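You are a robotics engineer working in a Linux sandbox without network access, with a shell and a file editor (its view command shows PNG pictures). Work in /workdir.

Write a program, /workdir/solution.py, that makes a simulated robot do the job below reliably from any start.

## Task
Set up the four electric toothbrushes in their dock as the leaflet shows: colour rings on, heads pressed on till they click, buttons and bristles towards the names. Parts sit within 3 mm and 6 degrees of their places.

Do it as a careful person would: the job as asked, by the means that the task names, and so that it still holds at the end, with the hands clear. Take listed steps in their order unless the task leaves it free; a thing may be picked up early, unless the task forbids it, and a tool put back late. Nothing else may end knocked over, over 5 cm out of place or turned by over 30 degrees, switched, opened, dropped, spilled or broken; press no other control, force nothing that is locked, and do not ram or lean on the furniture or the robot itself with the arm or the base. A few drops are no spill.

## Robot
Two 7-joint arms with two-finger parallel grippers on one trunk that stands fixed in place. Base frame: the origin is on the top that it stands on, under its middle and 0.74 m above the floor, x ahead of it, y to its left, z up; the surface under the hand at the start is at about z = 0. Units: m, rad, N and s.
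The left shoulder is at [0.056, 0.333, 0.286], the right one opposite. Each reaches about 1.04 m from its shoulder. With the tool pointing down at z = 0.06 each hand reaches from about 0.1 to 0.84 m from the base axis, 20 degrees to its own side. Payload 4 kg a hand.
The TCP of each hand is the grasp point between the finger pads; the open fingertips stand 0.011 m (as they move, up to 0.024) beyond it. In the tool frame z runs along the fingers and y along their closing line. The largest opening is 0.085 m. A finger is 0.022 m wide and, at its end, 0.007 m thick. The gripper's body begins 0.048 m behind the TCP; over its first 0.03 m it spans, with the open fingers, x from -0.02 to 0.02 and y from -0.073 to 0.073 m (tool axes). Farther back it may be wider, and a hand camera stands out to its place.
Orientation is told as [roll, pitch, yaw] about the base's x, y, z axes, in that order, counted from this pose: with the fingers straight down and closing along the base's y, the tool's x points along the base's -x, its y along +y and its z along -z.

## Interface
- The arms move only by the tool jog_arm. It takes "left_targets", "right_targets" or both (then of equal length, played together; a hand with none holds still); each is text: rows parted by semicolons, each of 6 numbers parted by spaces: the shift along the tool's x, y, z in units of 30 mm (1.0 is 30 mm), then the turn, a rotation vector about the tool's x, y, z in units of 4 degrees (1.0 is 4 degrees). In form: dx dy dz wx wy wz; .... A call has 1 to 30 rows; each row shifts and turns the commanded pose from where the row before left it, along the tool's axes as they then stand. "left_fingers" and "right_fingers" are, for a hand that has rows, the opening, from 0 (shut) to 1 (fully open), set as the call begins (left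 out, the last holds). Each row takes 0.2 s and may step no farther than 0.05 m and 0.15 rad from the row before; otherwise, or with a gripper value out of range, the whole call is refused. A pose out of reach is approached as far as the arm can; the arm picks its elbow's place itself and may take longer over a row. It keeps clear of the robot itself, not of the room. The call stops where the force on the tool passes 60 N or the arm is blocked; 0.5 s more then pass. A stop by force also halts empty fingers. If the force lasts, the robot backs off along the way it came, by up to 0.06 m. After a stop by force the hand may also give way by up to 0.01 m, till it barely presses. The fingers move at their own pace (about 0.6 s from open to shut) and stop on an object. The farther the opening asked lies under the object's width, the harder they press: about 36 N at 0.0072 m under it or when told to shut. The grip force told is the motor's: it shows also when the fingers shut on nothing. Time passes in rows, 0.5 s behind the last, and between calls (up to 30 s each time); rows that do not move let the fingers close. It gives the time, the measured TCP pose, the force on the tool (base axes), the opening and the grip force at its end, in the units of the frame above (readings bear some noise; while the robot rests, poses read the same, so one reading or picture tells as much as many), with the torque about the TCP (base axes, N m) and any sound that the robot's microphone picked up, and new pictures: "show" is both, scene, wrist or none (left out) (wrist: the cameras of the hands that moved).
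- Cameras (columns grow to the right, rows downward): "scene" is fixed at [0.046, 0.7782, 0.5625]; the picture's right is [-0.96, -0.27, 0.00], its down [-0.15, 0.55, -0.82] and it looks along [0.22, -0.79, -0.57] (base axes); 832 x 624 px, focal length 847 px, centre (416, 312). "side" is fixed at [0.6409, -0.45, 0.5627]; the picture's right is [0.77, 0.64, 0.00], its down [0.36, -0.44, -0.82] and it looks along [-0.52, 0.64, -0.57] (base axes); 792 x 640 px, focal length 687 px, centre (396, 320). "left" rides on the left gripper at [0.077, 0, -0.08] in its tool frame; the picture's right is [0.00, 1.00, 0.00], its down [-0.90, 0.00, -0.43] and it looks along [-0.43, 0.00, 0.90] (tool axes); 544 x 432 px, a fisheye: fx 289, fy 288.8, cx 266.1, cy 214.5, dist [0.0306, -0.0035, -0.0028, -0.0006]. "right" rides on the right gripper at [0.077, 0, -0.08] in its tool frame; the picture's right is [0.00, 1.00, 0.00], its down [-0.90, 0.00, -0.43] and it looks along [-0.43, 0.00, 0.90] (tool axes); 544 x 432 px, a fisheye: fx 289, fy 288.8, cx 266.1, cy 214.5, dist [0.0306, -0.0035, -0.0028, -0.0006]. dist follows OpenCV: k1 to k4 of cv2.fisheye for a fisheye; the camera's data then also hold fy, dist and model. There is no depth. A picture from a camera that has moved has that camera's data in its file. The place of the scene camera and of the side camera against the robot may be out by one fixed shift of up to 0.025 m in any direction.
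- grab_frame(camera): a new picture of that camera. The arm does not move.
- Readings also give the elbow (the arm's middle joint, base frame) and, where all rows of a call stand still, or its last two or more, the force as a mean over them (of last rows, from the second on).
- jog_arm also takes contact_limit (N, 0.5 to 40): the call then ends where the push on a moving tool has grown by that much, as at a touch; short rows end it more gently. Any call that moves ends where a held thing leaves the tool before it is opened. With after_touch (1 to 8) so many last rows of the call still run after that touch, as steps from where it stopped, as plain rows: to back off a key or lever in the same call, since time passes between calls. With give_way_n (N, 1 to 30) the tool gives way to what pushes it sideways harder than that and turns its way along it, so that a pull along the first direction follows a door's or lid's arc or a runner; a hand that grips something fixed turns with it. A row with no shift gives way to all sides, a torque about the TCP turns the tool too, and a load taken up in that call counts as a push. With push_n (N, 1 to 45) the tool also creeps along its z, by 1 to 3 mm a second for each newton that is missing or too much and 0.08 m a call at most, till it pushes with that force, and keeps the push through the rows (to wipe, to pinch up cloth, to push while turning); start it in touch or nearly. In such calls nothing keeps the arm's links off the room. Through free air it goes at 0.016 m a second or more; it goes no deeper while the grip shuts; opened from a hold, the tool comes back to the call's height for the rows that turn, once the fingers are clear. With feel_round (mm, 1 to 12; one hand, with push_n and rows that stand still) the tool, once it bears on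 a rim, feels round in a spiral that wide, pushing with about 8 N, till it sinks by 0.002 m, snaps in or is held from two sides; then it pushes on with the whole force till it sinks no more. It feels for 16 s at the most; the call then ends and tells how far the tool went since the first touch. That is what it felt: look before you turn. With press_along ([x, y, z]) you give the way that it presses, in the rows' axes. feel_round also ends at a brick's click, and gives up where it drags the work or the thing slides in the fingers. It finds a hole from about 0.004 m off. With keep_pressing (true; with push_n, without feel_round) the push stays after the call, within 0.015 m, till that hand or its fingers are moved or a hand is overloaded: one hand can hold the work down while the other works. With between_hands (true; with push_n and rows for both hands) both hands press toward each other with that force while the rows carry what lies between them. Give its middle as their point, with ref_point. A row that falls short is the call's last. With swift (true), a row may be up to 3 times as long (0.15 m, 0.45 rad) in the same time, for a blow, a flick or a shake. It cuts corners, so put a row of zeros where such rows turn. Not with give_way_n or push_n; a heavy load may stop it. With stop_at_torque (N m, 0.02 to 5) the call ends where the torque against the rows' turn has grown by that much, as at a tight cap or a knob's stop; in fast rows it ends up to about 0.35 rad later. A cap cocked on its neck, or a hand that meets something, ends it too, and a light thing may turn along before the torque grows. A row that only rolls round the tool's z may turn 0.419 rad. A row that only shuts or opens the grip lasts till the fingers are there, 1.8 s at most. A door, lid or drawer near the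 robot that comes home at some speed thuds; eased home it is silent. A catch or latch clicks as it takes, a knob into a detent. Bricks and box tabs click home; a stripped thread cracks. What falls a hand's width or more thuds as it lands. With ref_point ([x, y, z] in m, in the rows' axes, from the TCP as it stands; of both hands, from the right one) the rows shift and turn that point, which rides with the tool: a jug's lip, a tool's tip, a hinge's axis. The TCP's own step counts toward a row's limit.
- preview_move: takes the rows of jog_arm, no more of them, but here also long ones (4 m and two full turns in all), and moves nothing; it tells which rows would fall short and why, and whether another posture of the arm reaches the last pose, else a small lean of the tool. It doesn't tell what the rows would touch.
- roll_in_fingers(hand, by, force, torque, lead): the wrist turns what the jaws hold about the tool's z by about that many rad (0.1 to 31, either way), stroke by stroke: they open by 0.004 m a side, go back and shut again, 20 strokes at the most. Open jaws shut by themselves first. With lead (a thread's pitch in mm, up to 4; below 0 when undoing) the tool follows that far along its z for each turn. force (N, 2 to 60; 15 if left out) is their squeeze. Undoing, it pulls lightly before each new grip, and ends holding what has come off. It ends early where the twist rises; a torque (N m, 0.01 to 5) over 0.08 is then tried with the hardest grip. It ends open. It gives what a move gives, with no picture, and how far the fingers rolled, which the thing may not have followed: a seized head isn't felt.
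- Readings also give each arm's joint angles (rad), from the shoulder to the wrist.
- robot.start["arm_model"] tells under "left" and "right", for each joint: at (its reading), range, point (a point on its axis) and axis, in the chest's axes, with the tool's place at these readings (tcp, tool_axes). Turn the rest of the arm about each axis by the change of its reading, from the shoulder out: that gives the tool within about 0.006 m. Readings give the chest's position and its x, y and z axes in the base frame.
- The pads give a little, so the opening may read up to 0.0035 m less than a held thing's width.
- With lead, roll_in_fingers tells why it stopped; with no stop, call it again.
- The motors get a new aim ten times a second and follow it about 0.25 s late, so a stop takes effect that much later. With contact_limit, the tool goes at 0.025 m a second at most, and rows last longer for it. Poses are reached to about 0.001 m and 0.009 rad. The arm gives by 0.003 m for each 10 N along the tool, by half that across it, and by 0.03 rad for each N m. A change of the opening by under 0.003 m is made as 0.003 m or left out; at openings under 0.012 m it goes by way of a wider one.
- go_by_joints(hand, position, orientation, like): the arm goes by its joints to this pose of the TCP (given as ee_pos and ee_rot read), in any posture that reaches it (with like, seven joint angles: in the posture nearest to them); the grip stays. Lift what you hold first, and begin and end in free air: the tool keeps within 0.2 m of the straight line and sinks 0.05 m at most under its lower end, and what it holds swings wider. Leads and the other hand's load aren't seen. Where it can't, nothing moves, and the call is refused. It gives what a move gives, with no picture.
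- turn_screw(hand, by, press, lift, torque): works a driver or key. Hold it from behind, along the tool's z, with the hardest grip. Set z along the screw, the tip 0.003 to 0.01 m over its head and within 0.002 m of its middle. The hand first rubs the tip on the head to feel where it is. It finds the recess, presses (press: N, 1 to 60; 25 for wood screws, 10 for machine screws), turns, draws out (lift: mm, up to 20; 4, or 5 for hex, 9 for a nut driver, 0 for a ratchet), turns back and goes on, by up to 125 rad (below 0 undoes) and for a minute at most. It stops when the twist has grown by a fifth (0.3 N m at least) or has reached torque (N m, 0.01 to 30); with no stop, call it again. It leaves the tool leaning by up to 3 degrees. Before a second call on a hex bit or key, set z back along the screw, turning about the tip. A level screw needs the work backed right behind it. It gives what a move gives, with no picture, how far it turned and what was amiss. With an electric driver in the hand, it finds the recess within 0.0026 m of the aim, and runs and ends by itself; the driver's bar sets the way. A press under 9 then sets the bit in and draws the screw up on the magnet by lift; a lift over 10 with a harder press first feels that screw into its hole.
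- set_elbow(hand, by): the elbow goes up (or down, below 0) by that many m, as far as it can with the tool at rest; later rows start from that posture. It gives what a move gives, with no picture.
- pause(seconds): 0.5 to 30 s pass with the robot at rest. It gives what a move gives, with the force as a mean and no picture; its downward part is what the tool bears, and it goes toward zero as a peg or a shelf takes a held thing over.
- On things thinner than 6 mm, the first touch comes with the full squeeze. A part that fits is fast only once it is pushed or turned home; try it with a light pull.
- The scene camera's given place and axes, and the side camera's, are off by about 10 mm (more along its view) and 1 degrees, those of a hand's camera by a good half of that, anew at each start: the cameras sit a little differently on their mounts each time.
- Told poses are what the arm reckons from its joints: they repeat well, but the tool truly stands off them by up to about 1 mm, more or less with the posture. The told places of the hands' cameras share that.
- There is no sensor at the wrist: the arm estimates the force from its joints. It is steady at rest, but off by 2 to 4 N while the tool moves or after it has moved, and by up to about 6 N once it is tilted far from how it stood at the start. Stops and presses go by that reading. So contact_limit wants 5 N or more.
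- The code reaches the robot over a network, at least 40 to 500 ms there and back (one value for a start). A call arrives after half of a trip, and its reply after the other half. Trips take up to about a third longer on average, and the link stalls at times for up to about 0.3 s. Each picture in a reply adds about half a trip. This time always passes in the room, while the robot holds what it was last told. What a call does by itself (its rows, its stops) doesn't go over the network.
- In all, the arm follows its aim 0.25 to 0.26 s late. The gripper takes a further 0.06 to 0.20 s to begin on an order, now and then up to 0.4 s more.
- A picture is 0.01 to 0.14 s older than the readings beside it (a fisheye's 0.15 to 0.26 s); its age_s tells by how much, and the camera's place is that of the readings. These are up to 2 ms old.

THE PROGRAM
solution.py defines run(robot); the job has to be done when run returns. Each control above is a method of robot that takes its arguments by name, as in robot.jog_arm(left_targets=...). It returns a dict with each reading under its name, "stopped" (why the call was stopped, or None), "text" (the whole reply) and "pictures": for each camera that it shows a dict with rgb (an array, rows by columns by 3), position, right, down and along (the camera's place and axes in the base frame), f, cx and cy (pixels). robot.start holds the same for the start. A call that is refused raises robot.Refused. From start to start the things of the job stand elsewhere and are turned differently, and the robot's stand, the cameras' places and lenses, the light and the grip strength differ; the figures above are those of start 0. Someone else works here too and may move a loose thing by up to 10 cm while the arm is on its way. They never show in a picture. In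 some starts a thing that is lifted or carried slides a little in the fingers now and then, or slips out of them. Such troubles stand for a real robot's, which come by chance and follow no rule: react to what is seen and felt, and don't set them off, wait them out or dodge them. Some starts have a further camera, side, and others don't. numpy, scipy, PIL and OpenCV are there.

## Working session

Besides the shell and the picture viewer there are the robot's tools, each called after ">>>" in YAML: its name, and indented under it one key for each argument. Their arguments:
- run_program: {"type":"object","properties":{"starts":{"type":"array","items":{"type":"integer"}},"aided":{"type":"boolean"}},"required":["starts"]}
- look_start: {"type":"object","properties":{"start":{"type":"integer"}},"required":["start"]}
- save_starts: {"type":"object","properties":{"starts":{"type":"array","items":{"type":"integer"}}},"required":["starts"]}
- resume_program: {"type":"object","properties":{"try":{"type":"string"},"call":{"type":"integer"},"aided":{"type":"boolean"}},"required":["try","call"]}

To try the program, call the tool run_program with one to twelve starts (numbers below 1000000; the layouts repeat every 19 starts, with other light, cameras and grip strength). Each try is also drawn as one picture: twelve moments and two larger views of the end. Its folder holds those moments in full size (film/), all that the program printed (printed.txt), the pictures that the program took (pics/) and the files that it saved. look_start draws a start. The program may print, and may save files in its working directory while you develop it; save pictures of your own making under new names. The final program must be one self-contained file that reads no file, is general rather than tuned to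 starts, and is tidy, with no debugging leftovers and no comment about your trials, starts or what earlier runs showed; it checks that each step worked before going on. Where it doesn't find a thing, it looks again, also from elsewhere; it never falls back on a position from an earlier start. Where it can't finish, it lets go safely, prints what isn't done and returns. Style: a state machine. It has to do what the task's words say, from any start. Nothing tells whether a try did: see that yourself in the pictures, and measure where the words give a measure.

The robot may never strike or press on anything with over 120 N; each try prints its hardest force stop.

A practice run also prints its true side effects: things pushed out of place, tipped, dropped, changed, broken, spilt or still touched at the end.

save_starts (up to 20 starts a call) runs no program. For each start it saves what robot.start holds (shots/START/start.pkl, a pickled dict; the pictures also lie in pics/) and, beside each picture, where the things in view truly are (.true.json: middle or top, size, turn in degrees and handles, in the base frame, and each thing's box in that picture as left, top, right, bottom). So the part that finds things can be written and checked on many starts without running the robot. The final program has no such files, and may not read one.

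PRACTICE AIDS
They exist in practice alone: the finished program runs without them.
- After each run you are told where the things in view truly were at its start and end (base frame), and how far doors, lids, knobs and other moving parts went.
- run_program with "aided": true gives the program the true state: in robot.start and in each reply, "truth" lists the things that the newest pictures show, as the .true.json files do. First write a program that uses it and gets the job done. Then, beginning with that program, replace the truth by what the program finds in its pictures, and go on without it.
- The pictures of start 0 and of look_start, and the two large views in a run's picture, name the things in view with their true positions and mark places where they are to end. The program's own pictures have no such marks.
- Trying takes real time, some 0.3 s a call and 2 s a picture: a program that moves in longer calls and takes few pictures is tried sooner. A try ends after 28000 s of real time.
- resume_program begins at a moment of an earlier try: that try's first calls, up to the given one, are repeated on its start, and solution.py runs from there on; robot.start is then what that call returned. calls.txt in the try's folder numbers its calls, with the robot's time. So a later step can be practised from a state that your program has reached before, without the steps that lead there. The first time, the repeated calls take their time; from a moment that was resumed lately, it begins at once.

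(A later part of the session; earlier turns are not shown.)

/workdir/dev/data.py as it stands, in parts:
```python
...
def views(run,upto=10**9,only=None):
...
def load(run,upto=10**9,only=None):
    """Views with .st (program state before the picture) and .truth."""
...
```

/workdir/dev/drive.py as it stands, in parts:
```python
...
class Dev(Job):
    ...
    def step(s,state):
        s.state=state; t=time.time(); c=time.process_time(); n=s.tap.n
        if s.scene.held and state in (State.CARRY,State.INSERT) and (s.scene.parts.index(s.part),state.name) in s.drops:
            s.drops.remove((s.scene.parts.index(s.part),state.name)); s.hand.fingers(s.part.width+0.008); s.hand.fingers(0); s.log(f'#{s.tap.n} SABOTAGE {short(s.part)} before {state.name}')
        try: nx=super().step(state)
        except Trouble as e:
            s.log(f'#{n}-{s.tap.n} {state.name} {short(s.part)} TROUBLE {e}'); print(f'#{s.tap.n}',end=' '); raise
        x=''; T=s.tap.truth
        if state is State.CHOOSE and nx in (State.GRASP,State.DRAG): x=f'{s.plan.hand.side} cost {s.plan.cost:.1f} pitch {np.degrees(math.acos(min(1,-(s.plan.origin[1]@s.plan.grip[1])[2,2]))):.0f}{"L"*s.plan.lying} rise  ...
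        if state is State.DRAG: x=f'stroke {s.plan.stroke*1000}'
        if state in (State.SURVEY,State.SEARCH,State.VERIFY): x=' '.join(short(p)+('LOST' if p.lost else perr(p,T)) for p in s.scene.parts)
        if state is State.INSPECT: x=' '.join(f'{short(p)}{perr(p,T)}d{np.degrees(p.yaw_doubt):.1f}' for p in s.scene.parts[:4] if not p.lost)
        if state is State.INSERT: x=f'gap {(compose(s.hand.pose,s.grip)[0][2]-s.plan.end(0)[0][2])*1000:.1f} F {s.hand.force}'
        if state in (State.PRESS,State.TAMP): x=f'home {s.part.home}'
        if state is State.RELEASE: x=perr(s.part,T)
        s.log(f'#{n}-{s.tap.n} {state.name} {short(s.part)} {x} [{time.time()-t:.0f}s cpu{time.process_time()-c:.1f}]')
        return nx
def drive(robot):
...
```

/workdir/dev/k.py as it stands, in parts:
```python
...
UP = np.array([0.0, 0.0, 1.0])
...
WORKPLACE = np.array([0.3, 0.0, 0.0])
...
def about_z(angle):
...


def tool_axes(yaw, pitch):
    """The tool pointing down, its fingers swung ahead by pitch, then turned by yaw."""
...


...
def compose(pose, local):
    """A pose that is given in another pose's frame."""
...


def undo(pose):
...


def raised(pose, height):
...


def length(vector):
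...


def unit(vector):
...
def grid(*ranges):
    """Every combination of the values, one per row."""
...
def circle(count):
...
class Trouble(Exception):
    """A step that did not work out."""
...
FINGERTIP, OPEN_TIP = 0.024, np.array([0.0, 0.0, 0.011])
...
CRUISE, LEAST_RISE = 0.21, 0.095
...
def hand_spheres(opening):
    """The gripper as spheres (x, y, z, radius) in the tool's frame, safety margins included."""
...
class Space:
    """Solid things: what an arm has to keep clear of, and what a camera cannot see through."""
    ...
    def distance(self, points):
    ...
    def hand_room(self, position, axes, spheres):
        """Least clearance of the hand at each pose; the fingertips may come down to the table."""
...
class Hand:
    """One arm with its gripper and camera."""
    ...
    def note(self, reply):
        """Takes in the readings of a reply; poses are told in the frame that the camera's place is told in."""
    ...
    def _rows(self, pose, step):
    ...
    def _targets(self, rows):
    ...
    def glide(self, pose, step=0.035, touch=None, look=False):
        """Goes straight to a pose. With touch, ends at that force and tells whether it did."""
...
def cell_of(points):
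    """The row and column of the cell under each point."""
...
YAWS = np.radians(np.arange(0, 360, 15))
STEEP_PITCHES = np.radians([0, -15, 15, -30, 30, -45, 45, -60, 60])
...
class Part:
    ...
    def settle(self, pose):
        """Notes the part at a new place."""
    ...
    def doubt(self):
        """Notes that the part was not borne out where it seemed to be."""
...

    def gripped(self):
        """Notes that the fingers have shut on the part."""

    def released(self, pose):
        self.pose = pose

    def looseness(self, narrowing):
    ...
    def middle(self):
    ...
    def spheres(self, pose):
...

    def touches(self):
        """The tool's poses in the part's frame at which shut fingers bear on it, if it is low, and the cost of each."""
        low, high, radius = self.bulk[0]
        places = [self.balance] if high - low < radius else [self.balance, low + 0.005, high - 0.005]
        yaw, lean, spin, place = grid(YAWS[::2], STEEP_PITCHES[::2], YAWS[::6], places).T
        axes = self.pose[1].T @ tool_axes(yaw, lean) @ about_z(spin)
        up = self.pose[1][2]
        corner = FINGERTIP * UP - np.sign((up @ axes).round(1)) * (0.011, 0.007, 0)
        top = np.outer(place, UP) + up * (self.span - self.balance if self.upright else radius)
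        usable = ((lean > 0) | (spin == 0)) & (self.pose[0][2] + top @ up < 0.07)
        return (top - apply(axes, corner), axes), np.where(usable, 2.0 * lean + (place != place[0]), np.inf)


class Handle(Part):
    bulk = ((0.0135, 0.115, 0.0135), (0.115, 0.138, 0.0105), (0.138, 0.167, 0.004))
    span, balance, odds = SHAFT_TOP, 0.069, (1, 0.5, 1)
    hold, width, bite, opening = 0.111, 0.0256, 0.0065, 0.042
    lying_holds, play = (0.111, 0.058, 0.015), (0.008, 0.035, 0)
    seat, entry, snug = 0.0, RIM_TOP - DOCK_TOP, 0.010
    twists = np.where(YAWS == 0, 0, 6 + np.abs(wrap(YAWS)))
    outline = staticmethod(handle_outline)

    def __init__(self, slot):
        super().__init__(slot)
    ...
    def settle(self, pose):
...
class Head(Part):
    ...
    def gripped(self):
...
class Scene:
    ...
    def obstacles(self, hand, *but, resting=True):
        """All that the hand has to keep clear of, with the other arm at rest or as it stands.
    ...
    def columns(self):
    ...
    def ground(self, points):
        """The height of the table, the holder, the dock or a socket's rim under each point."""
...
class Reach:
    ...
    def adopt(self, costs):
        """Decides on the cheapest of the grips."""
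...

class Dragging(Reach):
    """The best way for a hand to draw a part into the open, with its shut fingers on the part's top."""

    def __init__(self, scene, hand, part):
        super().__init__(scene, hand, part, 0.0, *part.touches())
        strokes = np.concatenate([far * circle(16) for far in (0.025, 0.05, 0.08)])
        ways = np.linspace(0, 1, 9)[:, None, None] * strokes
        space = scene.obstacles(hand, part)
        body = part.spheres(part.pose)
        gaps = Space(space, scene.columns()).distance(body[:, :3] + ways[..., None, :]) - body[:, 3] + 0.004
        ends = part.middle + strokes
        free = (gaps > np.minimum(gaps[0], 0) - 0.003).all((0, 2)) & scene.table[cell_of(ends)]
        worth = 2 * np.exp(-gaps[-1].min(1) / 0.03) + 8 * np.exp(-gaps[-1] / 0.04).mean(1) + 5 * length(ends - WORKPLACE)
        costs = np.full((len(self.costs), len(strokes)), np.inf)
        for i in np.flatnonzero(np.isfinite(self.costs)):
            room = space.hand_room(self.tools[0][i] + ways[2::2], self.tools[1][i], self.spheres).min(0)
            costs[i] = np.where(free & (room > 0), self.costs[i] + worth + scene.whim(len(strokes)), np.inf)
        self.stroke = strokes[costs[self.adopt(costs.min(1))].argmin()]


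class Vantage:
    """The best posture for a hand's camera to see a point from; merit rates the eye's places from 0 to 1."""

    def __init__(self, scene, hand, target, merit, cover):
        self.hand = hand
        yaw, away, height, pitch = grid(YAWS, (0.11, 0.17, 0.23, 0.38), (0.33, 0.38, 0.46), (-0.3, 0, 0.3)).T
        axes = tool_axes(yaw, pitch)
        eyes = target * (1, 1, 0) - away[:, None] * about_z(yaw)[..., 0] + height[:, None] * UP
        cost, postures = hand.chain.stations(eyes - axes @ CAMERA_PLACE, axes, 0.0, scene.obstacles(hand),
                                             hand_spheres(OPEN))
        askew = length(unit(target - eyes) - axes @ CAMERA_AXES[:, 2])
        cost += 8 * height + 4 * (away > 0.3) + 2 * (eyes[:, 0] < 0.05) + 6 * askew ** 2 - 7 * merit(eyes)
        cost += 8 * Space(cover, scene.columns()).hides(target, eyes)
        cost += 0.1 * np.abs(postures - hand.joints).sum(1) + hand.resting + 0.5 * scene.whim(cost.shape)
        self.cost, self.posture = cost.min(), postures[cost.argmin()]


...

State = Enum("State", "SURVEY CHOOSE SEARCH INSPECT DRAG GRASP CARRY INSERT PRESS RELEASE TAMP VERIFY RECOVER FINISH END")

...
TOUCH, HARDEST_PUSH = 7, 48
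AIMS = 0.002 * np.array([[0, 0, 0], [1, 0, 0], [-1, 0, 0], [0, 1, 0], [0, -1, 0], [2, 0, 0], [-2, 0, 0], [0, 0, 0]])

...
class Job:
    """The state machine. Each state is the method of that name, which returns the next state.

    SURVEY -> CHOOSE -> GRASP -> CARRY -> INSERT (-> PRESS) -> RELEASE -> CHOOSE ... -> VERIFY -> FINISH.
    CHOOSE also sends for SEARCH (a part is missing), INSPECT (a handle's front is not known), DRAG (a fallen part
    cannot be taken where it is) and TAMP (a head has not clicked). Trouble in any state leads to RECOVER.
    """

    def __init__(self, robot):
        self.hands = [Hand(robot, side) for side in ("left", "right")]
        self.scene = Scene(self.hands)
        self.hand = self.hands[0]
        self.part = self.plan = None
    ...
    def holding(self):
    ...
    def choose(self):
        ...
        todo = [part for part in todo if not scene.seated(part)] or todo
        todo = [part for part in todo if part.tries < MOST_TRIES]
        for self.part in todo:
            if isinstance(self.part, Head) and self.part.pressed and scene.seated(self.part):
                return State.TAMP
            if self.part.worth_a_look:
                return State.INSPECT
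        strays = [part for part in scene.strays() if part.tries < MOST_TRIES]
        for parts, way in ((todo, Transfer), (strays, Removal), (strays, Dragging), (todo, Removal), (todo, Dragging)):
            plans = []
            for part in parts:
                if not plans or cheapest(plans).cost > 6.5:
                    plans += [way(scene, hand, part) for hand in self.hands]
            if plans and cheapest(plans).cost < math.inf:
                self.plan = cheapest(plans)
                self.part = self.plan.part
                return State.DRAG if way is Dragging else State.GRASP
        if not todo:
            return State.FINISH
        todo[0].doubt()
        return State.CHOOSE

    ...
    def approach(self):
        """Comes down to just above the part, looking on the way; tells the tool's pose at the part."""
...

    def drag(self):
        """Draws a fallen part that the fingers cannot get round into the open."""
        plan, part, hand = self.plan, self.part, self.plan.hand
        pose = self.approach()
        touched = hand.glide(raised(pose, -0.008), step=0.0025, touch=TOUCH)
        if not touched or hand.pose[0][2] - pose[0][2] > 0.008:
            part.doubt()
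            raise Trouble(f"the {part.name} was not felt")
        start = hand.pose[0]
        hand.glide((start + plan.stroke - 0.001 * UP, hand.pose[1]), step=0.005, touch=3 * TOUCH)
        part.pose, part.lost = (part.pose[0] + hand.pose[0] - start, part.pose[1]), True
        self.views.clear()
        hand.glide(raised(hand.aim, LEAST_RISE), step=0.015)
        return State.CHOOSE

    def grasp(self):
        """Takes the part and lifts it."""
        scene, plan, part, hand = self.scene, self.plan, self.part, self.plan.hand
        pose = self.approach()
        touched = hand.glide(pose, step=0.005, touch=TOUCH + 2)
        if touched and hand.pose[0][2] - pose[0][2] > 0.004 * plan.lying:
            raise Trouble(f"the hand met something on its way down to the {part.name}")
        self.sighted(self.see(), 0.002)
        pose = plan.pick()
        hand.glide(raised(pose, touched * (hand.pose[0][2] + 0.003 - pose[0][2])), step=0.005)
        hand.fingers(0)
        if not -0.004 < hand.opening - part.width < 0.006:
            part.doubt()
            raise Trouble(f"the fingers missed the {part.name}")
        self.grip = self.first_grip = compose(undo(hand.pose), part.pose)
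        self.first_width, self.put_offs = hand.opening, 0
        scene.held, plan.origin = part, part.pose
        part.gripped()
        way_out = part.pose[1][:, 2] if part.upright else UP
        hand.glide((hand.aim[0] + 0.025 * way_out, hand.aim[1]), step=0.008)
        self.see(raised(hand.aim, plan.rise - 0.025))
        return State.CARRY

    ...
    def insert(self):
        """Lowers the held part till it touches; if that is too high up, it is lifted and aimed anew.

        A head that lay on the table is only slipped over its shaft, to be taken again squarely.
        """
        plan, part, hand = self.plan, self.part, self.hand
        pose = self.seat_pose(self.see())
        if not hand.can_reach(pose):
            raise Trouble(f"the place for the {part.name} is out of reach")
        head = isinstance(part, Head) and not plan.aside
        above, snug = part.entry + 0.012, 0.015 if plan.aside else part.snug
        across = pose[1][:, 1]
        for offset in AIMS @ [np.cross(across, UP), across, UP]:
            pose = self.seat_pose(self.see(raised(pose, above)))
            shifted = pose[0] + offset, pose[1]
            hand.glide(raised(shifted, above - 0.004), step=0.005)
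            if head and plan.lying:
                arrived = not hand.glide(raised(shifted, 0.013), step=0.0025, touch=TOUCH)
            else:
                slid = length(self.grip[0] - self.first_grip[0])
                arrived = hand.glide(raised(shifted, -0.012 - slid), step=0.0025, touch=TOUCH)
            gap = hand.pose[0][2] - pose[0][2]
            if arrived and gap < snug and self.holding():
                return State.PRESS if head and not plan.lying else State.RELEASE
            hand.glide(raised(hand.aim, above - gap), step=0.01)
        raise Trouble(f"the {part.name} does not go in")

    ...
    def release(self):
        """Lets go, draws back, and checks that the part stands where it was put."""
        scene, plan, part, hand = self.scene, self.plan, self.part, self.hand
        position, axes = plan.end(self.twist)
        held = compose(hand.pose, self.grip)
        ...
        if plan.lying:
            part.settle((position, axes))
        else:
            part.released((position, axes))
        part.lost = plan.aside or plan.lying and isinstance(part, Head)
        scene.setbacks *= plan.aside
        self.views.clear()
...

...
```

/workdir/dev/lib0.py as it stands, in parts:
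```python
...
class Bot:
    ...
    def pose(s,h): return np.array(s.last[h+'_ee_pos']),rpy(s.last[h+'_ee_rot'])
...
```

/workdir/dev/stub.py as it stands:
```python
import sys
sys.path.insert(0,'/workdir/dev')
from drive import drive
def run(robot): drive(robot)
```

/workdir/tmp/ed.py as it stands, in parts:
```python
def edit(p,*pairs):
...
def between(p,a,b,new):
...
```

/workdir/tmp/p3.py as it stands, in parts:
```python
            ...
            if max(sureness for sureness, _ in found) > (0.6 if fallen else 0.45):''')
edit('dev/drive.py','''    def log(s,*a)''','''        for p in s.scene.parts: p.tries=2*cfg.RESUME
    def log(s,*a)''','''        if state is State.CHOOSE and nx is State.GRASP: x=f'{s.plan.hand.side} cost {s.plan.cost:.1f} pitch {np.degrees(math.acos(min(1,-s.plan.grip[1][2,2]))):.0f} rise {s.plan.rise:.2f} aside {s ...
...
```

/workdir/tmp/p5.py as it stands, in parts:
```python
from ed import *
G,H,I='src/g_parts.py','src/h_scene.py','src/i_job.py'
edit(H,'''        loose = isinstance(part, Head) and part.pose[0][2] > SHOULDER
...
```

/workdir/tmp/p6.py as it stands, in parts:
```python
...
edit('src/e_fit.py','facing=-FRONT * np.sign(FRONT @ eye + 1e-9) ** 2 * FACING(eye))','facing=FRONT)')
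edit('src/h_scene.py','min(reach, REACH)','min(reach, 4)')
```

>>> resume_program:
  try: "020_start65"
  call: 509
  aided: true

```text
start 65: the program ran to its end; ended at 1581 s after 150 calls; force stops 0; side effects: tb ring2 is still touched; picture: runs/022_start65/film.png
truly, at the start (base frame, m): toothbrush dock middle [0.291, -0.187, 0.017], turned 28.0 degrees; black toothbrush handle middle [0.04, -0.111, 0.085], turned -4.0 degrees; red brush ring middle [0.466, -0.577, 0.004], turned 125.0 degrees; white toothbrush handle middle [0.246, -0.042, 0.085], turned -98.0 degrees; purple brush ring middle [0.544, -0.46, 0.004], turned 135.0 degrees; pink toothbrush handle middle [0.116, -0.257, 0.085], turned -44.0 degrees; yellow brush ring middle [0.597, -0.529, 0.004], turned 76.0 degrees; green toothbrush handle middle [0.104, -0.051, 0.085], turned -77.0 degrees; blue brush ring middle [0.403, -0.594, 0.004], turned 172.0 degrees; fresh brush head middle [0.506, -0.214, 0.05], turned -51.0 degrees; fresh brush head middle [0.531, -0.245, 0.05], turned -51.0 degrees; fresh brush head middle [0.556, -0.276, 0.05], turned -51.0 degrees; fresh brush head middle [0.582, -0.307, 0.05], turned -51.0 degrees; leaflet middle [0.547, 0.003, 0.133], turned -47.0 degrees; brush head holder middle [0.545, -0.259, 0.014], turned -51.0 degrees
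truly, at the end (base frame, m): toothbrush dock middle [0.291, -0.187, 0.017], turned 28.0 degrees; black toothbrush handle middle [0.208, -0.222, 0.105], turned 28.0 degrees; red brush ring middle [0.209, -0.222, 0.164], turned -159.0 degrees; white toothbrush handle middle [0.262, -0.194, 0.105], turned 29.0 degrees; purple brush ring middle [0.262, -0.194, 0.206], turned -63.0 degrees; pink toothbrush handle middle [0.315, -0.167, 0.105], turned 28.0 degrees; yellow brush ring middle [0.553, -0.476, 0.004], turned 77.0 degrees; green toothbrush handle middle [0.367, -0.137, 0.105], turned 28.0 degrees; blue brush ring middle [0.403, -0.594, 0.004], turned 172.0 degrees; fresh brush head middle [0.28, -0.002, 0.008], turned 131.0 degrees; fresh brush head middle [0.39, -0.209, 0.018], turned -93.0 degrees; fresh brush head middle [0.504, -0.135, 0.007], turned -153.0 degrees; fresh brush head middle [0.121, -0.109, 0.007], turned -7.0 degrees; brush head holder middle [0.545, -0.259, 0.014], turned -50.0 degrees; leaflet middle [0.547, 0.003, 0.133], turned -47.0 degrees
 -2.4 195.8* 195.8* 196.0* 195.9* 196.0* 196.0* 195.9*
 -1.6 195.9* 195.6* 195.7* 195.9* 195.9* 195.6* 195.8*
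 -0.8 191.1  195.8* 190.4  195.5* 195.9* 195.6* 195.7*
  0.0 190.6  190.9  191.3  195.5* 195.5* 195.7* 195.6*
  0.8 195.6* 190.3  190.8  191.7  195.5* 195.6* 195.3*
  1.6 195.5* 195.6* 195.4* 195.3* 195.5* 195.3* 195.5*
  2.4 195.4* 195.4* 195.5* 195.5* 195.3* 195.5* 195.5*
```

```bash
cd /workdir; python - <<'E'
import pickle
f=open('runs/020_start65/tap.pkl','rb')
while True:
    n,name,kw,o=pickle.load(f)
    if n in(639,645,646) and 'truth' in o: print(n,[t for t in o['truth'] if 'fresh' in t['name'] and t['centre'][0]<0.2])
    if n>646: break
E
ls runs/020_start65/pics | sed -n '1,3p'; cat tmp/z8.py | head -30
```

```text
639 [{'name': 'fresh brush head', 'centre': [0.15, -0.118, 0.007], 'size': [0.014, 0.018, 0.077], 'yaw': 3.0, 'tilt': 93, 'foot_top_z': [-0.004, 0.019]}, {'name': 'fresh brush head', 'centre': [0.121, -0.109, 0.007], 'size': [0.014, 0.018, 0.077], 'yaw': -7.0, 'tilt': 90, 'foot_top_z': [-0.001, 0.015]}]
645 [{'name': 'fresh brush head', 'centre': [0.15, -0.118, 0.007], 'size': [0.014, 0.018, 0.077], 'yaw': 3.0, 'tilt': 93, 'foot_top_z': [-0.004, 0.019]}, {'name': 'fresh brush head', 'centre': [0.121, -0.109, 0.007], 'size': [0.014, 0.018, 0.077], 'yaw': -7.0, 'tilt': 90, 'foot_top_z': [-0.001, 0.015]}]
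646 [{'name': 'fresh brush head', 'centre': [0.15, -0.118, 0.007], 'size': [0.014, 0.018, 0.077], 'yaw': 3.0, 'tilt': 93, 'foot_top_z': [-0.004, 0.019]}, {'name': 'fresh brush head', 'centre': [0.121, -0.109, 0.007], 'size': [0.014, 0.018, 0.077], 'yaw': -7.0, 'tilt': 90, 'foot_top_z': [-0.001, 0.015]}]
1000_right.json
1000_right.png
1003_right.json
"""believed vs true places of a kind: z8.py RUN a b lo hi name"""
from old import *
run,a,b,lo,hi,name=sys.argv[1],*map(int,sys.argv[2:6]),sys.argv[6]; S=snaps(run); last=None
for n,nm,kw,o in entries(run):
    if a<=n<=b and n in S and isinstance(o,dict):
        st=S[n]; bel=' '.join(f"{i%4}{'?' if d['lost'] else ''}"+str((1000*(d['pose'][0]+(0.069,0.004,0.0385)[i//4]*d['pose'][1][:,2])).astype(int).tolist()).replace(' ','') for i,d in enumerate(st['parts']) if lo<=i<hi and d['pose'] is not None)
        tr_=' '.join(str([int(x*1000) for x in t['centre']]).replace(' ','') for t in o.get('truth') or [] if name in t['name'])
        print(n,st['state'][:3],st['part'],bel if bel!=last else '"','|',tr_); last=bel
```

```bash
cd /workdir; cat > dev/exp1.py <<'E'
import sys
sys.path.insert(0,'/workdir/dev')
from k import *
def run(robot):
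    np.set_printoptions(precision=4,suppress=True,linewidth=200)
    h=Hand(robot,'right'); axes=h.pose[1]; at=np.array([0.15,-0.118,0.007])
    def look():
        r=robot.jog_arm(**h._targets([[0]*6]*3),show='wrist'); h.note(r)
        t=min((t for t in r['truth'] if 'fresh' in t['name']),key=lambda t:length(np.array(t['centre'])-at)); print('  head',t['centre'],t['yaw'],t['tilt']); return np.array(t['centre'])
    off=h.pose[0]-at; off[1]=0.0035; off[0]=0; off[2]=0.05
    for stroke,mode in (((0.03,0.03,0),8),((0,0.04,0),8),((0.04,0,0),8),((0.03,-0.03,0),-0.003),((0.04,0,0),0)):
        at=look(); p=at+off,axes
        if mode==0: p=p[0]-(0.025,0,0),axes
        h.glide(p); f0=h.force; t=h.glide(raised(p,-0.035),step=0.0025,touch=7); print(stroke,mode,'touch',t,round(h.pose[0][2],4),h.force-f0)
        s=h.pose[0]
        if mode>0:
            r=robot.jog_arm(**h._targets(h._rows((s+stroke,axes),0.005)),push_n=mode,press_along=(-UP@h.pose[1]).tolist()); h.note(r); h.aim=h.pose; print('  ',r['stopped'])
        else: h.glide((s+stroke+(mode or 0.002)*UP,axes),step=0.005,touch=25)
        print('  went',h.pose[0]-s,h.force-f0); at=at+np.array(stroke)/2
        h.glide(raised(h.pose,0.04),step=0.01)
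    look()
E
cp dev/exp1.py solution.py
```

```text
(no output)
```

>>> resume_program:
  try: "020_start65"
  call: 911
  aided: true

```text
start 65: the program ran to its end; ended at 2783 s after 26 calls; force stops 0; side effects: none; picture: runs/023_start65/film.png
truly, at the start (base frame, m): toothbrush dock middle [0.291, -0.187, 0.017], turned 28.0 degrees; black toothbrush handle middle [0.04, -0.111, 0.085], turned -4.0 degrees; red brush ring middle [0.466, -0.577, 0.004], turned 125.0 degrees; white toothbrush handle middle [0.246, -0.042, 0.085], turned -98.0 degrees; purple brush ring middle [0.544, -0.46, 0.004], turned 135.0 degrees; pink toothbrush handle middle [0.116, -0.257, 0.085], turned -44.0 degrees; yellow brush ring middle [0.597, -0.529, 0.004], turned 76.0 degrees; green toothbrush handle middle [0.104, -0.051, 0.085], turned -77.0 degrees; blue brush ring middle [0.403, -0.594, 0.004], turned 172.0 degrees; fresh brush head middle [0.506, -0.214, 0.05], turned -51.0 degrees; fresh brush head middle [0.531, -0.245, 0.05], turned -51.0 degrees; fresh brush head middle [0.556, -0.276, 0.05], turned -51.0 degrees; fresh brush head middle [0.582, -0.307, 0.05], turned -51.0 degrees; leaflet middle [0.547, 0.003, 0.133], turned -47.0 degrees; brush head holder middle [0.545, -0.259, 0.014], turned -51.0 degrees
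truly, at the end (base frame, m): toothbrush dock middle [0.291, -0.187, 0.017], turned 28.0 degrees; black toothbrush handle middle [0.209, -0.223, 0.105], turned 28.0 degrees; red brush ring middle [0.209, -0.223, 0.164], turned -158.0 degrees; white toothbrush handle middle [0.261, -0.194, 0.105], turned 29.0 degrees; purple brush ring middle [0.261, -0.194, 0.164], turned -79.0 degrees; pink toothbrush handle middle [0.315, -0.167, 0.105], turned 29.0 degrees; yellow brush ring middle [0.315, -0.167, 0.164], turned 30.0 degrees; green toothbrush handle middle [0.367, -0.138, 0.105], turned 27.0 degrees; blue brush ring middle [0.368, -0.138, 0.164], turned -132.0 degrees; fresh brush head middle [0.262, -0.196, 0.206], turned 28.0 degrees; fresh brush head middle [0.188, -0.103, 0.007], turned -176.0 degrees; fresh brush head middle [0.367, -0.135, 0.22], turned 26.0 degrees; fresh brush head middle [0.119, -0.109, 0.007], turned 174.0 degrees; leaflet middle [0.547, 0.003, 0.133], turned -47.0 degrees; brush head holder middle [0.545, -0.259, 0.014], turned -50.0 degrees
truly, parts that move: hobby room window handle turns from 0 (shut) to 90 (open) degrees: 0 at the start, 0 to 0 on the way, 0 at the end
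  head [0.15, -0.118, 0.007] 3.0 93
(0.03, 0.03, 0) 8 touch True 0.0362 [1.2 1.8 1.7]
   None
  went [ 0.0295  0.0297 -0.0087] [0.5 1.7 0.6]
  head [0.15, -0.118, 0.007] 3.0 93
(0, 0.04, 0) 8 touch True 0.0362 [ 0.3 -0.9  1.2]
   None
  went [ 0.      0.0387 -0.0025] [ 0.4 -5.2  5.9]
  head [0.149, -0.099, 0.007] 3.0 93
(0.04, 0, 0) 8 touch True 0.0363 [-0.5 -0.2  0. ]
   None
  went [ 0.0395 -0.0009 -0.0044] [-0.7  0.1 -2. ]
  head [0.162, -0.099, 0.007] -172.0 90
(0.03, -0.03, 0) -0.003 touch True 0.0378 [-0.9 -0.3  0.7]
  went [ 0.0308 -0.0311 -0.0036] [-1.6  0.3 -0.6]
  head [0.16, -0.102, 0.007] 4.0 90
(0.04, 0, 0) 0 touch True 0.0303 [-1.6 -1.   1. ]
  went [ 0.0401 -0.0005  0.0013] [-2.4  0.2  1.6]
  head [0.188, -0.103, 0.007] -176.0 90
```

```bash
cd /workdir; cp dev/stub.py solution.py; grep -n "def hand_spheres" -A22 src/b_kin.py; grep -n "def hand_room" -A14 src/b_kin.py; grep -n "def stations" -A34 src/b_kin.py; cat tmp/y4.py tmp/y2.py; cat tmp/z2.py
```

```text
14:def hand_spheres(opening):
15-    """The gripper as spheres (x, y, z, radius) in the tool's frame, safety margins included."""
16-    half = opening / 2
17-    finger = [(x, half + 0.004, 0.020, 0.0055) for x in (-0.007, 0.007)]
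18-    finger += [(x, half + 0.0075, z, 0.010) for x in (-0.004, 0.004) for z in (0.010, 0.0, -0.010)]
19-    finger += [(x, half + y, -0.023, 0.013) for x in (-0.006, 0.006) for y in (0.010, 0.027)]
20-    finger += [(0.0, half + 0.029 + (0.033 - half) * s, -0.030 - 0.038 * s, 0.014) for s in (0.2, 0.6, 1.0)]
21-    finger += [(x, half / 2 + 0.010, -0.040, 0.014) for x in (-0.010, 0.010)]
22-    finger += [(0.0, 0.042, -0.080, 0.020), (0.0, 0.018, -0.067, 0.026), (0.066, 0.022, -0.148, 0.034)]
23-    body = [(0.0, 0.0, -z, 0.050) for z in (0.115, 0.15, 0.19, 0.23, 0.27)]
24-    body += [(-0.040, 0.0, -0.098, 0.034), (0.083, 0.0, -0.093, 0.029)]
25-    return np.array(finger + [(x, -y, z, r) for x, y, z, r in finger] + body)
26-
27-
28-def hand_boxes(opening):
29-    """What the hand's camera sees of the gripper, as boxes (middle, half size) in the tool's frame."""
30-    half = opening / 2
31-    tip = FINGERTIP - 0.057 + math.sqrt(0.057 ** 2 - (half - 0.005) ** 2)
32-    finger = [((0, half + 0.004, tip - 0.019), (0.0118, 0.0045, 0.0198)),
33-              ((0, half + 0.012, tip - 0.032), (0.0118, 0.005, 0.016)),
34-              ((0, half + 0.021, tip - 0.064), (0.019, 0.017, 0.027)),
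35-              ((0, 0.035, -0.097), (0.021, 0.036, 0.04))]
36-    return [(np.array(middle) * (1, side, 1), size) for middle, size in finger for side in (1, -1)]
100:    def hand_room(self, position, axes, spheres):
101-        """Least clearance of the hand at each pose; the fingertips may come down to the table."""
102-        centres = position[..., None, :] + spheres[:, :3] @ inverse(axes)
103-        over_table = np.where(spheres[:, 2] > -0.015, 1.0, centres[..., 2])
104-        return (np.minimum(self.distance(centres), over_table) - spheres[:, 3]).min(-1)
105-
106-
107-class Chain:
108-    """The seven joints of one arm; every method takes many postures at once."""
109-
110-    def __init__(self, start, side):
111-        model = start["arm_model"][side]
112-        origin, chest = np.array(start["chest position"]), np.array(start["chest axes"]).T
113-        self.rest = np.array(model["at"])
114-        self.low, self.high = np.array(model["range"]).T
211:    def stations(self, position, axes, rise, space, spheres):
212-        """For each pose, the cost of working there and the best posture at the top of the way down to it.
213-
214-        The hand comes straight down by rise. Poses that cannot be served cost infinitely much.
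215-        """
216-        rise = np.broadcast_to(rise, len(position))
217-        costs, tops = np.full(len(position), np.inf), np.zeros((len(position), 7))
218-        shares = np.linspace(0, 1, int(rise.max() / 0.012) + 1)
219-        room = space.hand_room(position, axes, spheres)
220-        open_ = np.flatnonzero(room > 0)
221-        column = position[open_] + (shares[:, None] * rise[open_])[..., None] * UP
222-        room[open_] = space.hand_room(column, axes[open_], spheres).min(0)
223-        open_ = np.flatnonzero(room > 0)
224-        if not len(open_):
225-            return costs, tops
226-        joints, index = self.postures(position[open_], axes[open_])
227-        index = open_[index]
228-        slack, arm = np.full(len(index), np.inf), np.full(len(index), np.inf)
229-        for share in np.linspace(0, 1, math.ceil(rise.max() / 0.06) + 1):
230-            joints, miss = self.follow(joints, position[index] + np.outer(share * rise[index], UP), axes[index])
231-            slack = np.minimum(slack, self.slack(joints))
232-            arm = np.minimum(arm, self.arm_room(joints, space))
233-            keep = (slack > 0) & (arm > 0) & (miss < 0.02)
234-            joints, index, slack, arm = joints[keep], index[keep], slack[keep], arm[keep]
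235-        elbow = self.forward(joints)[2][:, 3, 2]
236-        cost = (2.5 * np.exp(-room[index] / 0.006) + 1.5 * np.exp(-arm / 0.025) + np.exp(-slack / 0.15)
237-                + 2.0 * np.maximum(0.6 - elbow, 0) + 0.25 * (np.abs(joints[:, 2]) + np.abs(joints[:, 4])))
238-        for i in np.argsort(-cost):
239-            costs[index[i]], tops[index[i]] = cost[i], joints[i]
240-        return costs, tops
241-
242-    def route(self, start, goal, space, spheres):
243-        """Postures from start to goal that are joined by clear straight lines in joint space."""
244-        need = min(0.008, self.room(np.array([start, goal]), space, spheres).min() - 0.003)
245-
"""search benchmark on episodes: y4.py lo hi [pattern] [v]"""
from ep import *
import time
lo,hi=int(sys.argv[1]),int(sys.argv[2]); pat=sys.argv[3] if len(sys.argv)>3 else '*'; ims=[]; tot=np.zeros((3,3),int); T=0
for e in episodes(pat):
    if not lo<=e['i']<hi: continue
    sc,p,W=build(e); t=e['t']; c=np.array(t['centre']); last=p.pose; o=f"{e['tag']} {drive.short(p)} z{c[2]*1000:.0f} t{t['tilt']}"; bad=False
    vis=lambda v:(v.past(sc.cover(p,sc.parts[p.slot])).sees(c[None]+0.008*UP)[0] and length(v.place-c)<0.6)
    first=next((j for j,v in enumerate(W) if vis(v)),None)
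    if first is None: continue
    oc=sc._candidates; rec=[]
    def cand(*a,**kw):
        r=oc(*a,**kw); rec.extend(r); return r
    sc._candidates=cand
    for j in range(first,min(len(W),first+3)):
        rec.clear(); p.lost=True; p.pose=last; p.doubted=[]; t0=time.time(); s=sc.locate(p,W[:j+1],sc.spots(W[:j+1])); T=max(T,time.time()-t0)
        if p.lost: o+=' | LOST'; tot[j-first,1]+=1; bad=True; continue
        mid=p.pose[0]+p.pose[1][:,2]*[0.085,0.004,0.0385][e['i']//4]
        cs=[np.array(x['centre']) for v in W[j:j+1]+W for x in v.truth if x['name']==t['name'] and abs(x['tilt']-t['tilt'])<45]; d=min((mid-x for x in cs),key=length)*1000
        ok=length(d)<8 and (t['tilt']%180<30)==p.upright; tot[j-first,0 if ok else 2]+=1; bad|=(not ok) or s<0.36
        o+=f" | {'' if ok else 'X'}{d.round().astype(int)} t{np.degrees(math.acos(min(1,p.pose[1][2,2]))):.0f} s{s:.2f}"
        if (not ok) or (len(sys.argv)>5 and j==first+1 and not p.upright):
            v=min(W[:j+1],key=lambda v:length(v.place-p.middle)+(0 if v.sees(p.middle[None]+0.01*UP)[0] else 1)); im,to=crop(v,p.middle,[0.12,0.04,0.06][e['i']//4])
            for q in to(p.pose[0]+p.outline((v.place-p.pose[0])@p.pose[1])[:,:3]@p.pose[1].T): cv2.circle(im,tuple(np.clip(q,-9,999).round().astype(int).tolist()),0,(0,160,0),-1)
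            cv2.putText(im,e['tag']+f' {j} s{s:.2f}',(3,14),0,0.45,(0,255,255) if ok else (0,0,255),1); ims.append(im)
    if (bad and len(sys.argv)<5) or sys.argv[4:5]==['v']: print(o.replace('0.','.'),flush=True)
print('ok/lost/wrong by views',tot.tolist(),f'slowest {T:.1f}s')
if ims: mont(ims,8,'a.png')
"""collect search episodes with the truth of the sought part -> ep_RUN.pkl"""
from old import *
import drive,re,ast
for run in sys.argv[1:]:
    H,V=load(run); base=Scene(list(H.values())); mounts={s:h.mount for s,h in H.items()}
    for h in H.values(): h.mount=np.zeros(3),np.eye(3)
    if not base.chart(V[:12]): continue
    out=[]; done=[]
    for l in open(f'/workdir/runs/{run}/log.txt'):
        m=re.match(r'#(\d+)-(\d+) SEARCH (\w\w)(\d)',l)
        if not m: continue
        a,b=int(m[1]),int(m[2]); i={'Ha':0,'Ri':4,'He':8}[m[3]]+int(m[4]); W=[v for v in V if a<v.n<=b][:4]
        if not W: continue
        p=base.parts[i]; T=[t for v in W for t in v.truth if t['name']==drive.tname(p)]
        if i>=8:
            if run[:3]=='017':
                g=ast.literal_eval(l[l.index('{'):]) if '{' in l else None; T=[g] if g else []
            else: T=[t for t in T if t['tilt']>5] or []
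        if not T: continue
        t=T[-1]; key=(i,tuple(np.round(np.array(t['centre'])/0.03)))
        if key in done: continue
        done.append(key)
        out.append(dict(run=run,a=a,i=i,t=t,table=base.table,screens=base.screens,st=W[0].st,
            views=[dict(n=v.n,side=v.hand.side,w=v.opening,mount=v.hand.mount,pic=v.reply['pictures'][v.hand.side],robot=v.robot,truth=v.truth,tint=v.hand.table_tint) for v in W]))
    pickle.dump(out,open(f'ep_{run}.pkl','wb')); print(run,len(out),flush=True)
"""feasibility of randomly dropped parts: z2.py seed n"""
from mock import *
rng=np.random.default_rng(int(sys.argv[1])); N={}
def ways(sc,p):
    for nm,w in (('T',Transfer),('R',Removal),('D',Dragging)):
        t=time.time(); pl=cheapest(w(sc,h,p) for h in sc.hands); TT.setdefault(nm,[]).append(time.time()-t)
        if pl.cost<99: return nm,pl
    return 'X',None
TT={}
for n in range(int(sys.argv[2])):
    L=int(rng.integers(19)); i=int(rng.choice([0,1,2,3,4,5,6,7,8,9])); seat=[j for j in range(12) if j!=i and (j//4<i//4 or j//4==i//4 and rng.uniform()<0.5)]
    sc=mock(L,seat); p=sc.parts[i]; home=p.pose; kind=rng.choice(['lift','lift','dock'])
    if home is None: continue
    for _ in range(200):
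        xy=(home[0] if kind=='lift' else sc.goal(p)[0])[:2]+rng.normal(size=2)*(0.06 if kind=='lift' else 0.04)
        if isinstance(p,Ring) and rng.uniform()<0.7: q=np.array([[*xy,0.]]); p.settle((q[0]+sc.ground(q+0.008*circle(8)).max()*UP,np.eye(3)))
        else: lay_down(sc,p,xy,rng.uniform(0,6.28))
        b=p.spheres(p.pose); flat=not p.upright or np.ptp(sc.ground(p.pose[0]+0.008*circle(8)))==0
        if flat and (Space(sc.columns(),sc.others(p),sc.slabs(0)).distance(b[:,:3])-b[:,3]+0.004).min()>(-0.005 if p.upright else -0.002) and sc.table[cell_of(p.middle)]: break
    else: continue
    seq=''; at=p.middle; loc=compose(undo(sc.dock),p.pose)[0]
    for _ in range(4):
        nm,pl=ways(sc,p); seq+=nm
        if nm!='D': break
        m=p.middle+pl.stroke
        if p.upright: p.settle((m*(1,1,0)+sc.ground(m[None])[0]*UP,np.eye(3)))
        else: lay_down(sc,p,m[:2],math.atan2(p.pose[1][1,2],p.pose[1][0,2]))
    key=kind+type(p).__name__[:2]; N.setdefault(key,{}).setdefault(seq,0); N[key][seq]+=1
    if seq[-1] in'XD': print(n,L,kind,drive.short(p),seq,at*1000,loc*1000,'up' if p.upright else '',flush=True)
for k_ in sorted(N): print(k_,N[k_])
print({k_:round(np.mean(v),1) for k_,v in TT.items()})
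```

```bash
cd /workdir; rm -rf src_bak4; cp -r src src_bak4; cat > tmp/e10.py <<'E'
from ed import *
between('src/g_parts.py','\n    def touches(self):','\n\nclass Handle(Part):','')
between('src/h_scene.py','class Dragging(Reach):','class Vantage:','''class Sweeping(Reach):
    """The best way for a hand to push a low part into the open, with its shut fingers just over the ground."""

    def __init__(self, scene, hand, part):
        space = scene.obstacles(hand, part)
        starts, strokes, worth = self._strokes(scene, part, space)
        index, yaw, lean, spin = grid(np.arange(len(worth)), YAWS[::2], STEEP_PITCHES[::2], YAWS[:12:6]).T
        index, axes = index.astype(int), tool_axes(yaw, lean) @ about_z(spin)
        positions = starts[index] + np.outer(np.abs(axes[:, 2, :2]) @ (0.011, 0.007), UP) - FINGERTIP * axes[..., 2]
        strokes, costs = strokes[index], worth[index] + 2.0 * lean
        for share, solid in ((0, part.solid(part.pose)), (0, space), (1, space), (0.66, space), (0.33, space)):
            open_ = np.isfinite(costs)
            room = solid.hand_room((positions + share * strokes)[open_], axes[open_], hand_spheres(0))
            costs[open_] += np.where(room > 0, 0, np.inf)
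        super().__init__(scene, hand, part, 0.0, compose(undo(part.pose), (positions, axes)), costs)
        self.stroke = strokes[self.adopt(self.costs)]

    @staticmethod
    def _strokes(scene, part, space):
        """Where the fingertips may start, how they go from there, and the cost of where that leaves the part."""
        heading, far = grid(YAWS[::2], (0.025, 0.05, 0.08)).T
        ways = about_z(heading + math.atan2(part.pose[1][1, 2], part.pose[1][0, 2]))[..., 0]
        behind = np.arange(0.015, 0.14, 0.003)
        clear = part.solid(part.pose).distance(part.middle - behind[:, None, None] * ways) > 0.018
        starts = part.middle - behind[clear.argmax(0), None] * ways
        starts[:, 2] = scene.ground(starts) + 0.004
        body, shifts = part.spheres(part.pose), np.linspace(0, far, 9)[..., None] * ways
        gaps = Space(space, scene.columns()).distance(body[:, :3] + shifts[..., None, :]) - body[:, 3] + 0.004
        ends = part.middle + shifts[-1]
        free = (gaps > np.minimum(gaps[0], 0) - 0.003).all((0, 2)) & scene.table[cell_of(ends)]
        free &= (starts[:, 2] < part.middle[2] + 0.002) & (part.span < 0.02 or not part.upright)
        cost = 2 * np.exp(-gaps[-1].min(1) / 0.03) + 8 * np.exp(-gaps[-1] / 0.04).mean(1) + 5 * length(ends - WORKPLACE)
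        return starts, (far + 0.008)[:, None] * ways, np.where(free, cost + np.abs(np.sin(2 * heading)), np.inf)


''')
between('src/i_job.py','    def drag(self):','    def grasp(self):','''    def sweep(self):
        """Pushes a fallen part that the fingers cannot get round into the open."""
        plan, part, hand = self.plan, self.part, self.plan.hand
        pose = self.approach()
        if hand.glide(pose, step=0.005, touch=TOUCH):
            if hand.pose[0][2] - pose[0][2] > 0.005:
                part.doubt()
                raise Trouble(f"the hand met something on its way down beside the {part.name}")
            pose = hand.pose
        hand.glide((pose[0] + plan.stroke, pose[1]), step=0.005, touch=2 * TOUCH)
        part.pose, part.lost = (part.pose[0] + hand.pose[0] - pose[0], part.pose[1]), True
        self.views.clear()
        hand.glide(raised(hand.aim, LEAST_RISE), step=0.015)
        return State.CHOOSE

''')
edit('src/i_job.py',
'INSPECT DRAG GRASP','INSPECT SWEEP GRASP',
'is not known), DRAG (a','is not known), SWEEP (a',
'(strays, Dragging), (todo, Removal), (todo, Dragging))','(strays, Sweeping), (todo, Removal), (todo, Sweeping))',
'State.DRAG if way is Dragging','State.SWEEP if way is Sweeping',
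'AIMS = 0.002 * np.array([[0, 0, 0], [1, 0, 0], [-1, 0, 0], [0, 1, 0], [0, -1, 0], [2, 0, 0], [-2, 0, 0], [0, 0, 0]])',
'AIMS = 0.0016 * np.concatenate([[0 * UP], circle(6)[[0, 2, 4, 3, 5, 1]], 1.7 * circle(12)[1::2]])',
'''        across = pose[1][:, 1]
        for offset in AIMS @ [np.cross(across, UP), across, UP]:
''','''        for offset in AIMS:
''',
'''            if arrived and gap < snug and self.holding():
''','''            beside = head and gap < 0.002
            if arrived and gap < snug and not beside and self.holding():
''',
'''if that is too high up, it is lifted and aimed anew.

        A head that lay''','''if that is too high up, it is lifted and aimed anew.

        So is a head that gets right down unpressed: it is beside its shaft.
        A head that lay''',
'''            part.settle((position, axes))
        else:
            part.released((position, axes))
        part.lost = plan.aside or plan.lying and isinstance(part, Head)
''','''            part.settle((position, axes))
        part.released((position, axes))
        part.lost = plan.aside
''')
edit('src/g_parts.py','''    def gripped(self):
        self.pressed = self.home = False
''','''    def gripped(self):
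        self.pressed = self.home = False

    def released(self, pose):
        self.pose, self.roll_doubt = pose, 0.1
''')
edit('dev/drive.py','nx in (State.GRASP,State.DRAG)','nx in (State.GRASP,State.SWEEP)','state is State.DRAG','state is State.SWEEP')
edit('tmp/sum.sh','"DRAG"','"SWEEP"')
edit('tmp/z2.py',"('D',Dragging)","('D',Sweeping)","m=p.middle+pl.stroke","m=p.middle+pl.stroke-0.008*unit(pl.stroke)")
E
cd tmp; export OPENBLAS_NUM_THREADS=1; python e10.py; cd ..; cat src/*.py > dev/k.py; cd tmp; (timeout 550 python z2.py 1 150 > o1.txt 2>&1 &  timeout 550 python z2.py 2 150 > o2.txt 2>&1; wait); cut -c1-200 o1.txt o2.txt
```

```text
4 4 dock Ri1 X [183.5 -28.7  28.4] [-68.2   8.4  28.4] 
6 15 lift Ri2 X [ 226.1 -267.4   20.4] [289.2 118.8  20.4] 
25 5 dock He1 DX [115.  282.5  18.8] [ -53.8 -107.4    7.5] 
27 4 dock He0 X [152.6 -78.1  22.6] [-77.5  76.    8.1] 
29 1 dock Ri2 X [115.3 153.9  24. ] [ 63.2 -15.   20. ] up
33 10 lift Ha1 X [170.9 285.9  21.6] [-125.7   12.5   33.3] 
55 3 dock Ri2 DX [277.2  60.4  28.4] [ 2.1 34.7 28.4] 
60 10 dock Ri3 DX [267.9 -25.8   4. ] [136.8  55.1   0. ] up
64 16 lift He1 X [272.4 -71.4  19.4] [95.  52.4 18. ] 
72 7 dock Ha2 DX [295.8 263.2  33.5] [-13.8  40.1  33.5] 
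99 11 dock Ri3 DX [95.1 25.8  4. ] [98.6 71.9  0. ] up
100 8 dock Ri1 DX [ 230.3 -234.5   28.4] [-72.  -14.2  28.4] 
108 12 dock Ri0 X [ 428.6 -186.7   24. ] [-67.  -16.1  20. ] up
114 5 dock Ha1 DX [151.5 345.3  33.5] [-66.2 -77.7  33.5] 
126 13 dock Ri2 DX [231.6  85.9  24. ] [ 50.7 -11.4  20. ] up
149 4 dock He1 X [142.9  28.1  27. ] [  5.2 -11.4  27. ] 
dockHa {'T': 10, 'R': 3, 'DX': 2}
dockHe {'DT': 1, 'DX': 1, 'X': 2, 'DDDT': 1, 'T': 4, 'R': 5}
dockRi {'X': 3, 'T': 9, 'DX': 5, 'R': 1, 'DDR': 1}
liftHa {'T': 20, 'R': 17, 'X': 1, 'DDDT': 1}
liftHe {'R': 6, 'T': 18, 'DT': 1, 'X': 1, 'DR': 2}
liftRi {'T': 25, 'DT': 3, 'X': 1, 'DDT': 1, 'R': 3, 'DR': 2}
{'T': np.float64(0.5), 'R': np.float64(0.3), 'D': np.float64(1.2)}
6 5 dock He0 X [146.9 264.1  28.5] [-27.2  -5.6  42.7] 
23 4 dock Ri2 X [146.1  86.7  24. ] [56.2  5.8 20. ] up
45 0 dock Ha1 X [370.3 272.   34.6] [-134.1  -83.6   24.1] 
54 7 dock He1 X [332.6 207.2  27.8] [119.1 -27.2  27. ] 
66 2 dock Ha1 X [ 405.9 -237.4   13.5] [73.4 63.7 13.5] 
70 13 lift He0 X [ 52.9 -21.1   7.8] [-16.2 158.4   7. ] 
71 17 dock Ha1 X [ 287.1 -287.    45.7] [-109.   -35.9   33.7] 
74 13 lift Ri1 DX [127.4 -91.5   8.4] [-122.9   99.3    8.4] 
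84 10 dock He1 DDDD [270.1 107.6   7.8] [42.  61.2  7. ] 
88 7 dock Ri0 X [175.5 257.6   4. ] [-64.3  58.7   0. ] up
98 7 dock He1 X [244.3 241.8  35.4] [38.2 25.4 42.1] 
119 11 dock Ri3 DX [153.   10.8  28.4] [44.8 46.  28.4] 
125 3 lift Ha0 DDDD [ 80.7 246.7  13.5] [-151.7 -101.1   13.5] 
132 16 dock Ri2 X [146.3  19.2  28.4] [  6.4 -37.9  28.4] 
140 9 dock Ri3 X [366.7 -48.3  28.4] [64.2 10.4 28.4] 
142 10 dock Ri2 DDDD [148.9  45.    4. ] [ 61.9 -61.3   0. ] up
dockHa {'T': 9, 'R': 8, 'X': 3}
dockHe {'X': 3, 'T': 2, 'R': 5, 'DDDD': 1}
dockRi {'X': 4, 'DDDR': 1, 'T': 7, 'DT': 2, 'DX': 1, 'R': 1, 'DDDD': 1}
liftHa {'R': 17, 'T': 33, 'DDDD': 1}
liftHe {'DR': 2, 'T': 11, 'X': 1, 'R': 2}
liftRi {'T': 30, 'DT': 1, 'DX': 1, 'R': 3}
{'T': np.float64(0.5), 'R': np.float64(0.2), 'D': np.float64(1.0)}
```

```bash
cd /workdir/tmp; export OPENBLAS_NUM_THREADS=1; cat ep.py; sed -n '/^def likeness/,/^class/p' ../src/d_view.py | head -30; grep -n "bristle" ../src/*.py | head; grep -c SEARCH ../runs/020_start65/log.txt; grep "SEARCH He" ../runs/020_start65/log.txt | cut -c1-24 | tr '\n' ';'
```

```text
from old import *
import drive
np.set_printoptions(precision=1,suppress=True,linewidth=200)
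def episodes(pat='*'):
    for f in sorted(glob.glob(f'/workdir/tmp/ep_{pat}.pkl')):
        for e in pickle.load(open(f,'rb')): e['tag']=f"{e['run'][1:3]}.{e['run'].split('start')[1]}#{e['a']}"; yield e
def build(e):
    W=[]
    for d in e['views']:
        h=FH(d['side']); h.opening=d['w']; h.mount=d['mount']; h.table_tint=d['tint']; h.chain=CH[d['side']]; h.rest=np.array([0.3,-0.4,0,0.4,0,1.6,0])*h.chain.signs*([-1 if d['side']=='left' else 1]+[1]*6); h.resting=True; h.joints=h.rest
        v=View(d['pic'],h); v.n=d['n']; v.truth=d['truth']; v.st=e['st']; v.arms=Space()
        for l in d['robot']: v.arms.add_capsule(*l)
        v.screen(Space(v.arms,e['screens'])); W.append(v)
    r=FakeRobot(); r.start=withrgb(entries(e['run'])[0][3]) if e['run'] not in ST else ST[e['run']]; ST[e['run']]=r.start
    HH={s:Hand(r,s) for s in('left','right')}
    for h in HH.values(): h.joints=h.rest; h.resting=True
    sc=scene_at(HH,W[0]); sc.table,sc.screens,sc.room=e['table'],e['screens'],Space(); sc.held=None
    return sc,sc.parts[e['i']],W
ST={}
import lay
_s=lay.start(0); CH={s:Chain(_s,s) for s in('left','right')}
def crop(v,c,half,size=200):
    q=v.project(np.array(c)); d=length(v.place-c); w=max(int(half*289/d),8); x,y=np.clip(q,0,v.size-1).astype(int); im=cv2.copyMakeBorder(v.rgb[:,:,::-1],w,w,w,w,0)[y:y+2*w,x:x+2*w]
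    im=cv2.resize(im,(size,size),interpolation=cv2.INTER_CUBIC); return im,(lambda P:((v.project(P)-[x-w,y-w]+0.5)*size/(2*w)-0.5))
def likeness(tints, colour):
    """How well each tint matches the colour, from 0 to 1."""
    hue, leeway, palest, fullest, darkest, lightest = COLOURS[colour]
    red, blue, light = np.moveaxis(tints, -1, 0)
    saturation = np.hypot(red, blue)
    off = np.abs(np.degrees(wrap(np.arctan2(blue, red) - math.radians(hue))))
    return (ramp(leeway - off, 8) * ramp(saturation - palest, 0.08) * ramp(fullest - saturation, 0.08)
            * ramp(light - darkest, 0.3) * ramp(lightest - light, 0.3))


class View:
../src/a_head.py:4:A part's z runs up its axis from its foot; its front (button, bristles, names) faces its -y.
../src/d_view.py:17:    "bristle": (158, 22, 0.17, 9, -0.9, 9),
../src/e_fit.py:214:    """The stem, and the disc with its tuft of bristles, which may hide some of the stem."""
../src/g_parts.py:278:    probes = probe_table(("bristle", on_axis(DISC_AT + 0.001) + 0.008 * FRONT, [-0.002, 0.002], 2),
../src/g_parts.py:281:                         ("bristle", on_axis(DISC_AT) - 0.003 * FRONT, [-0.018, 0.018], -1))
21
#76-79 SEARCH He1 Ha0(-1;#395-399 SEARCH He0 Ha0(;#412-420 SEARCH He0 Ha0(;#424-427 SEARCH He0 Ha0(;#486-493 SEARCH He0 Ha0(;#493-496 SEARCH He1 Ha0(;#557-560 SEARCH He3 Ha0(;#566-581 SEARCH He3 Ha0(;#604-632 SEARCH He0 Ha0(;#643-665 SEARCH He0 Ha0(;#669-675 SEARCH He3 Ha0(;#809-814 SEARCH He2 Ha0(;#814-818 SEARCH He3 Ha0(;#848-851 SEARCH He2 Ha0(;#942-944 SEARCH He2 Ha0(;
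```

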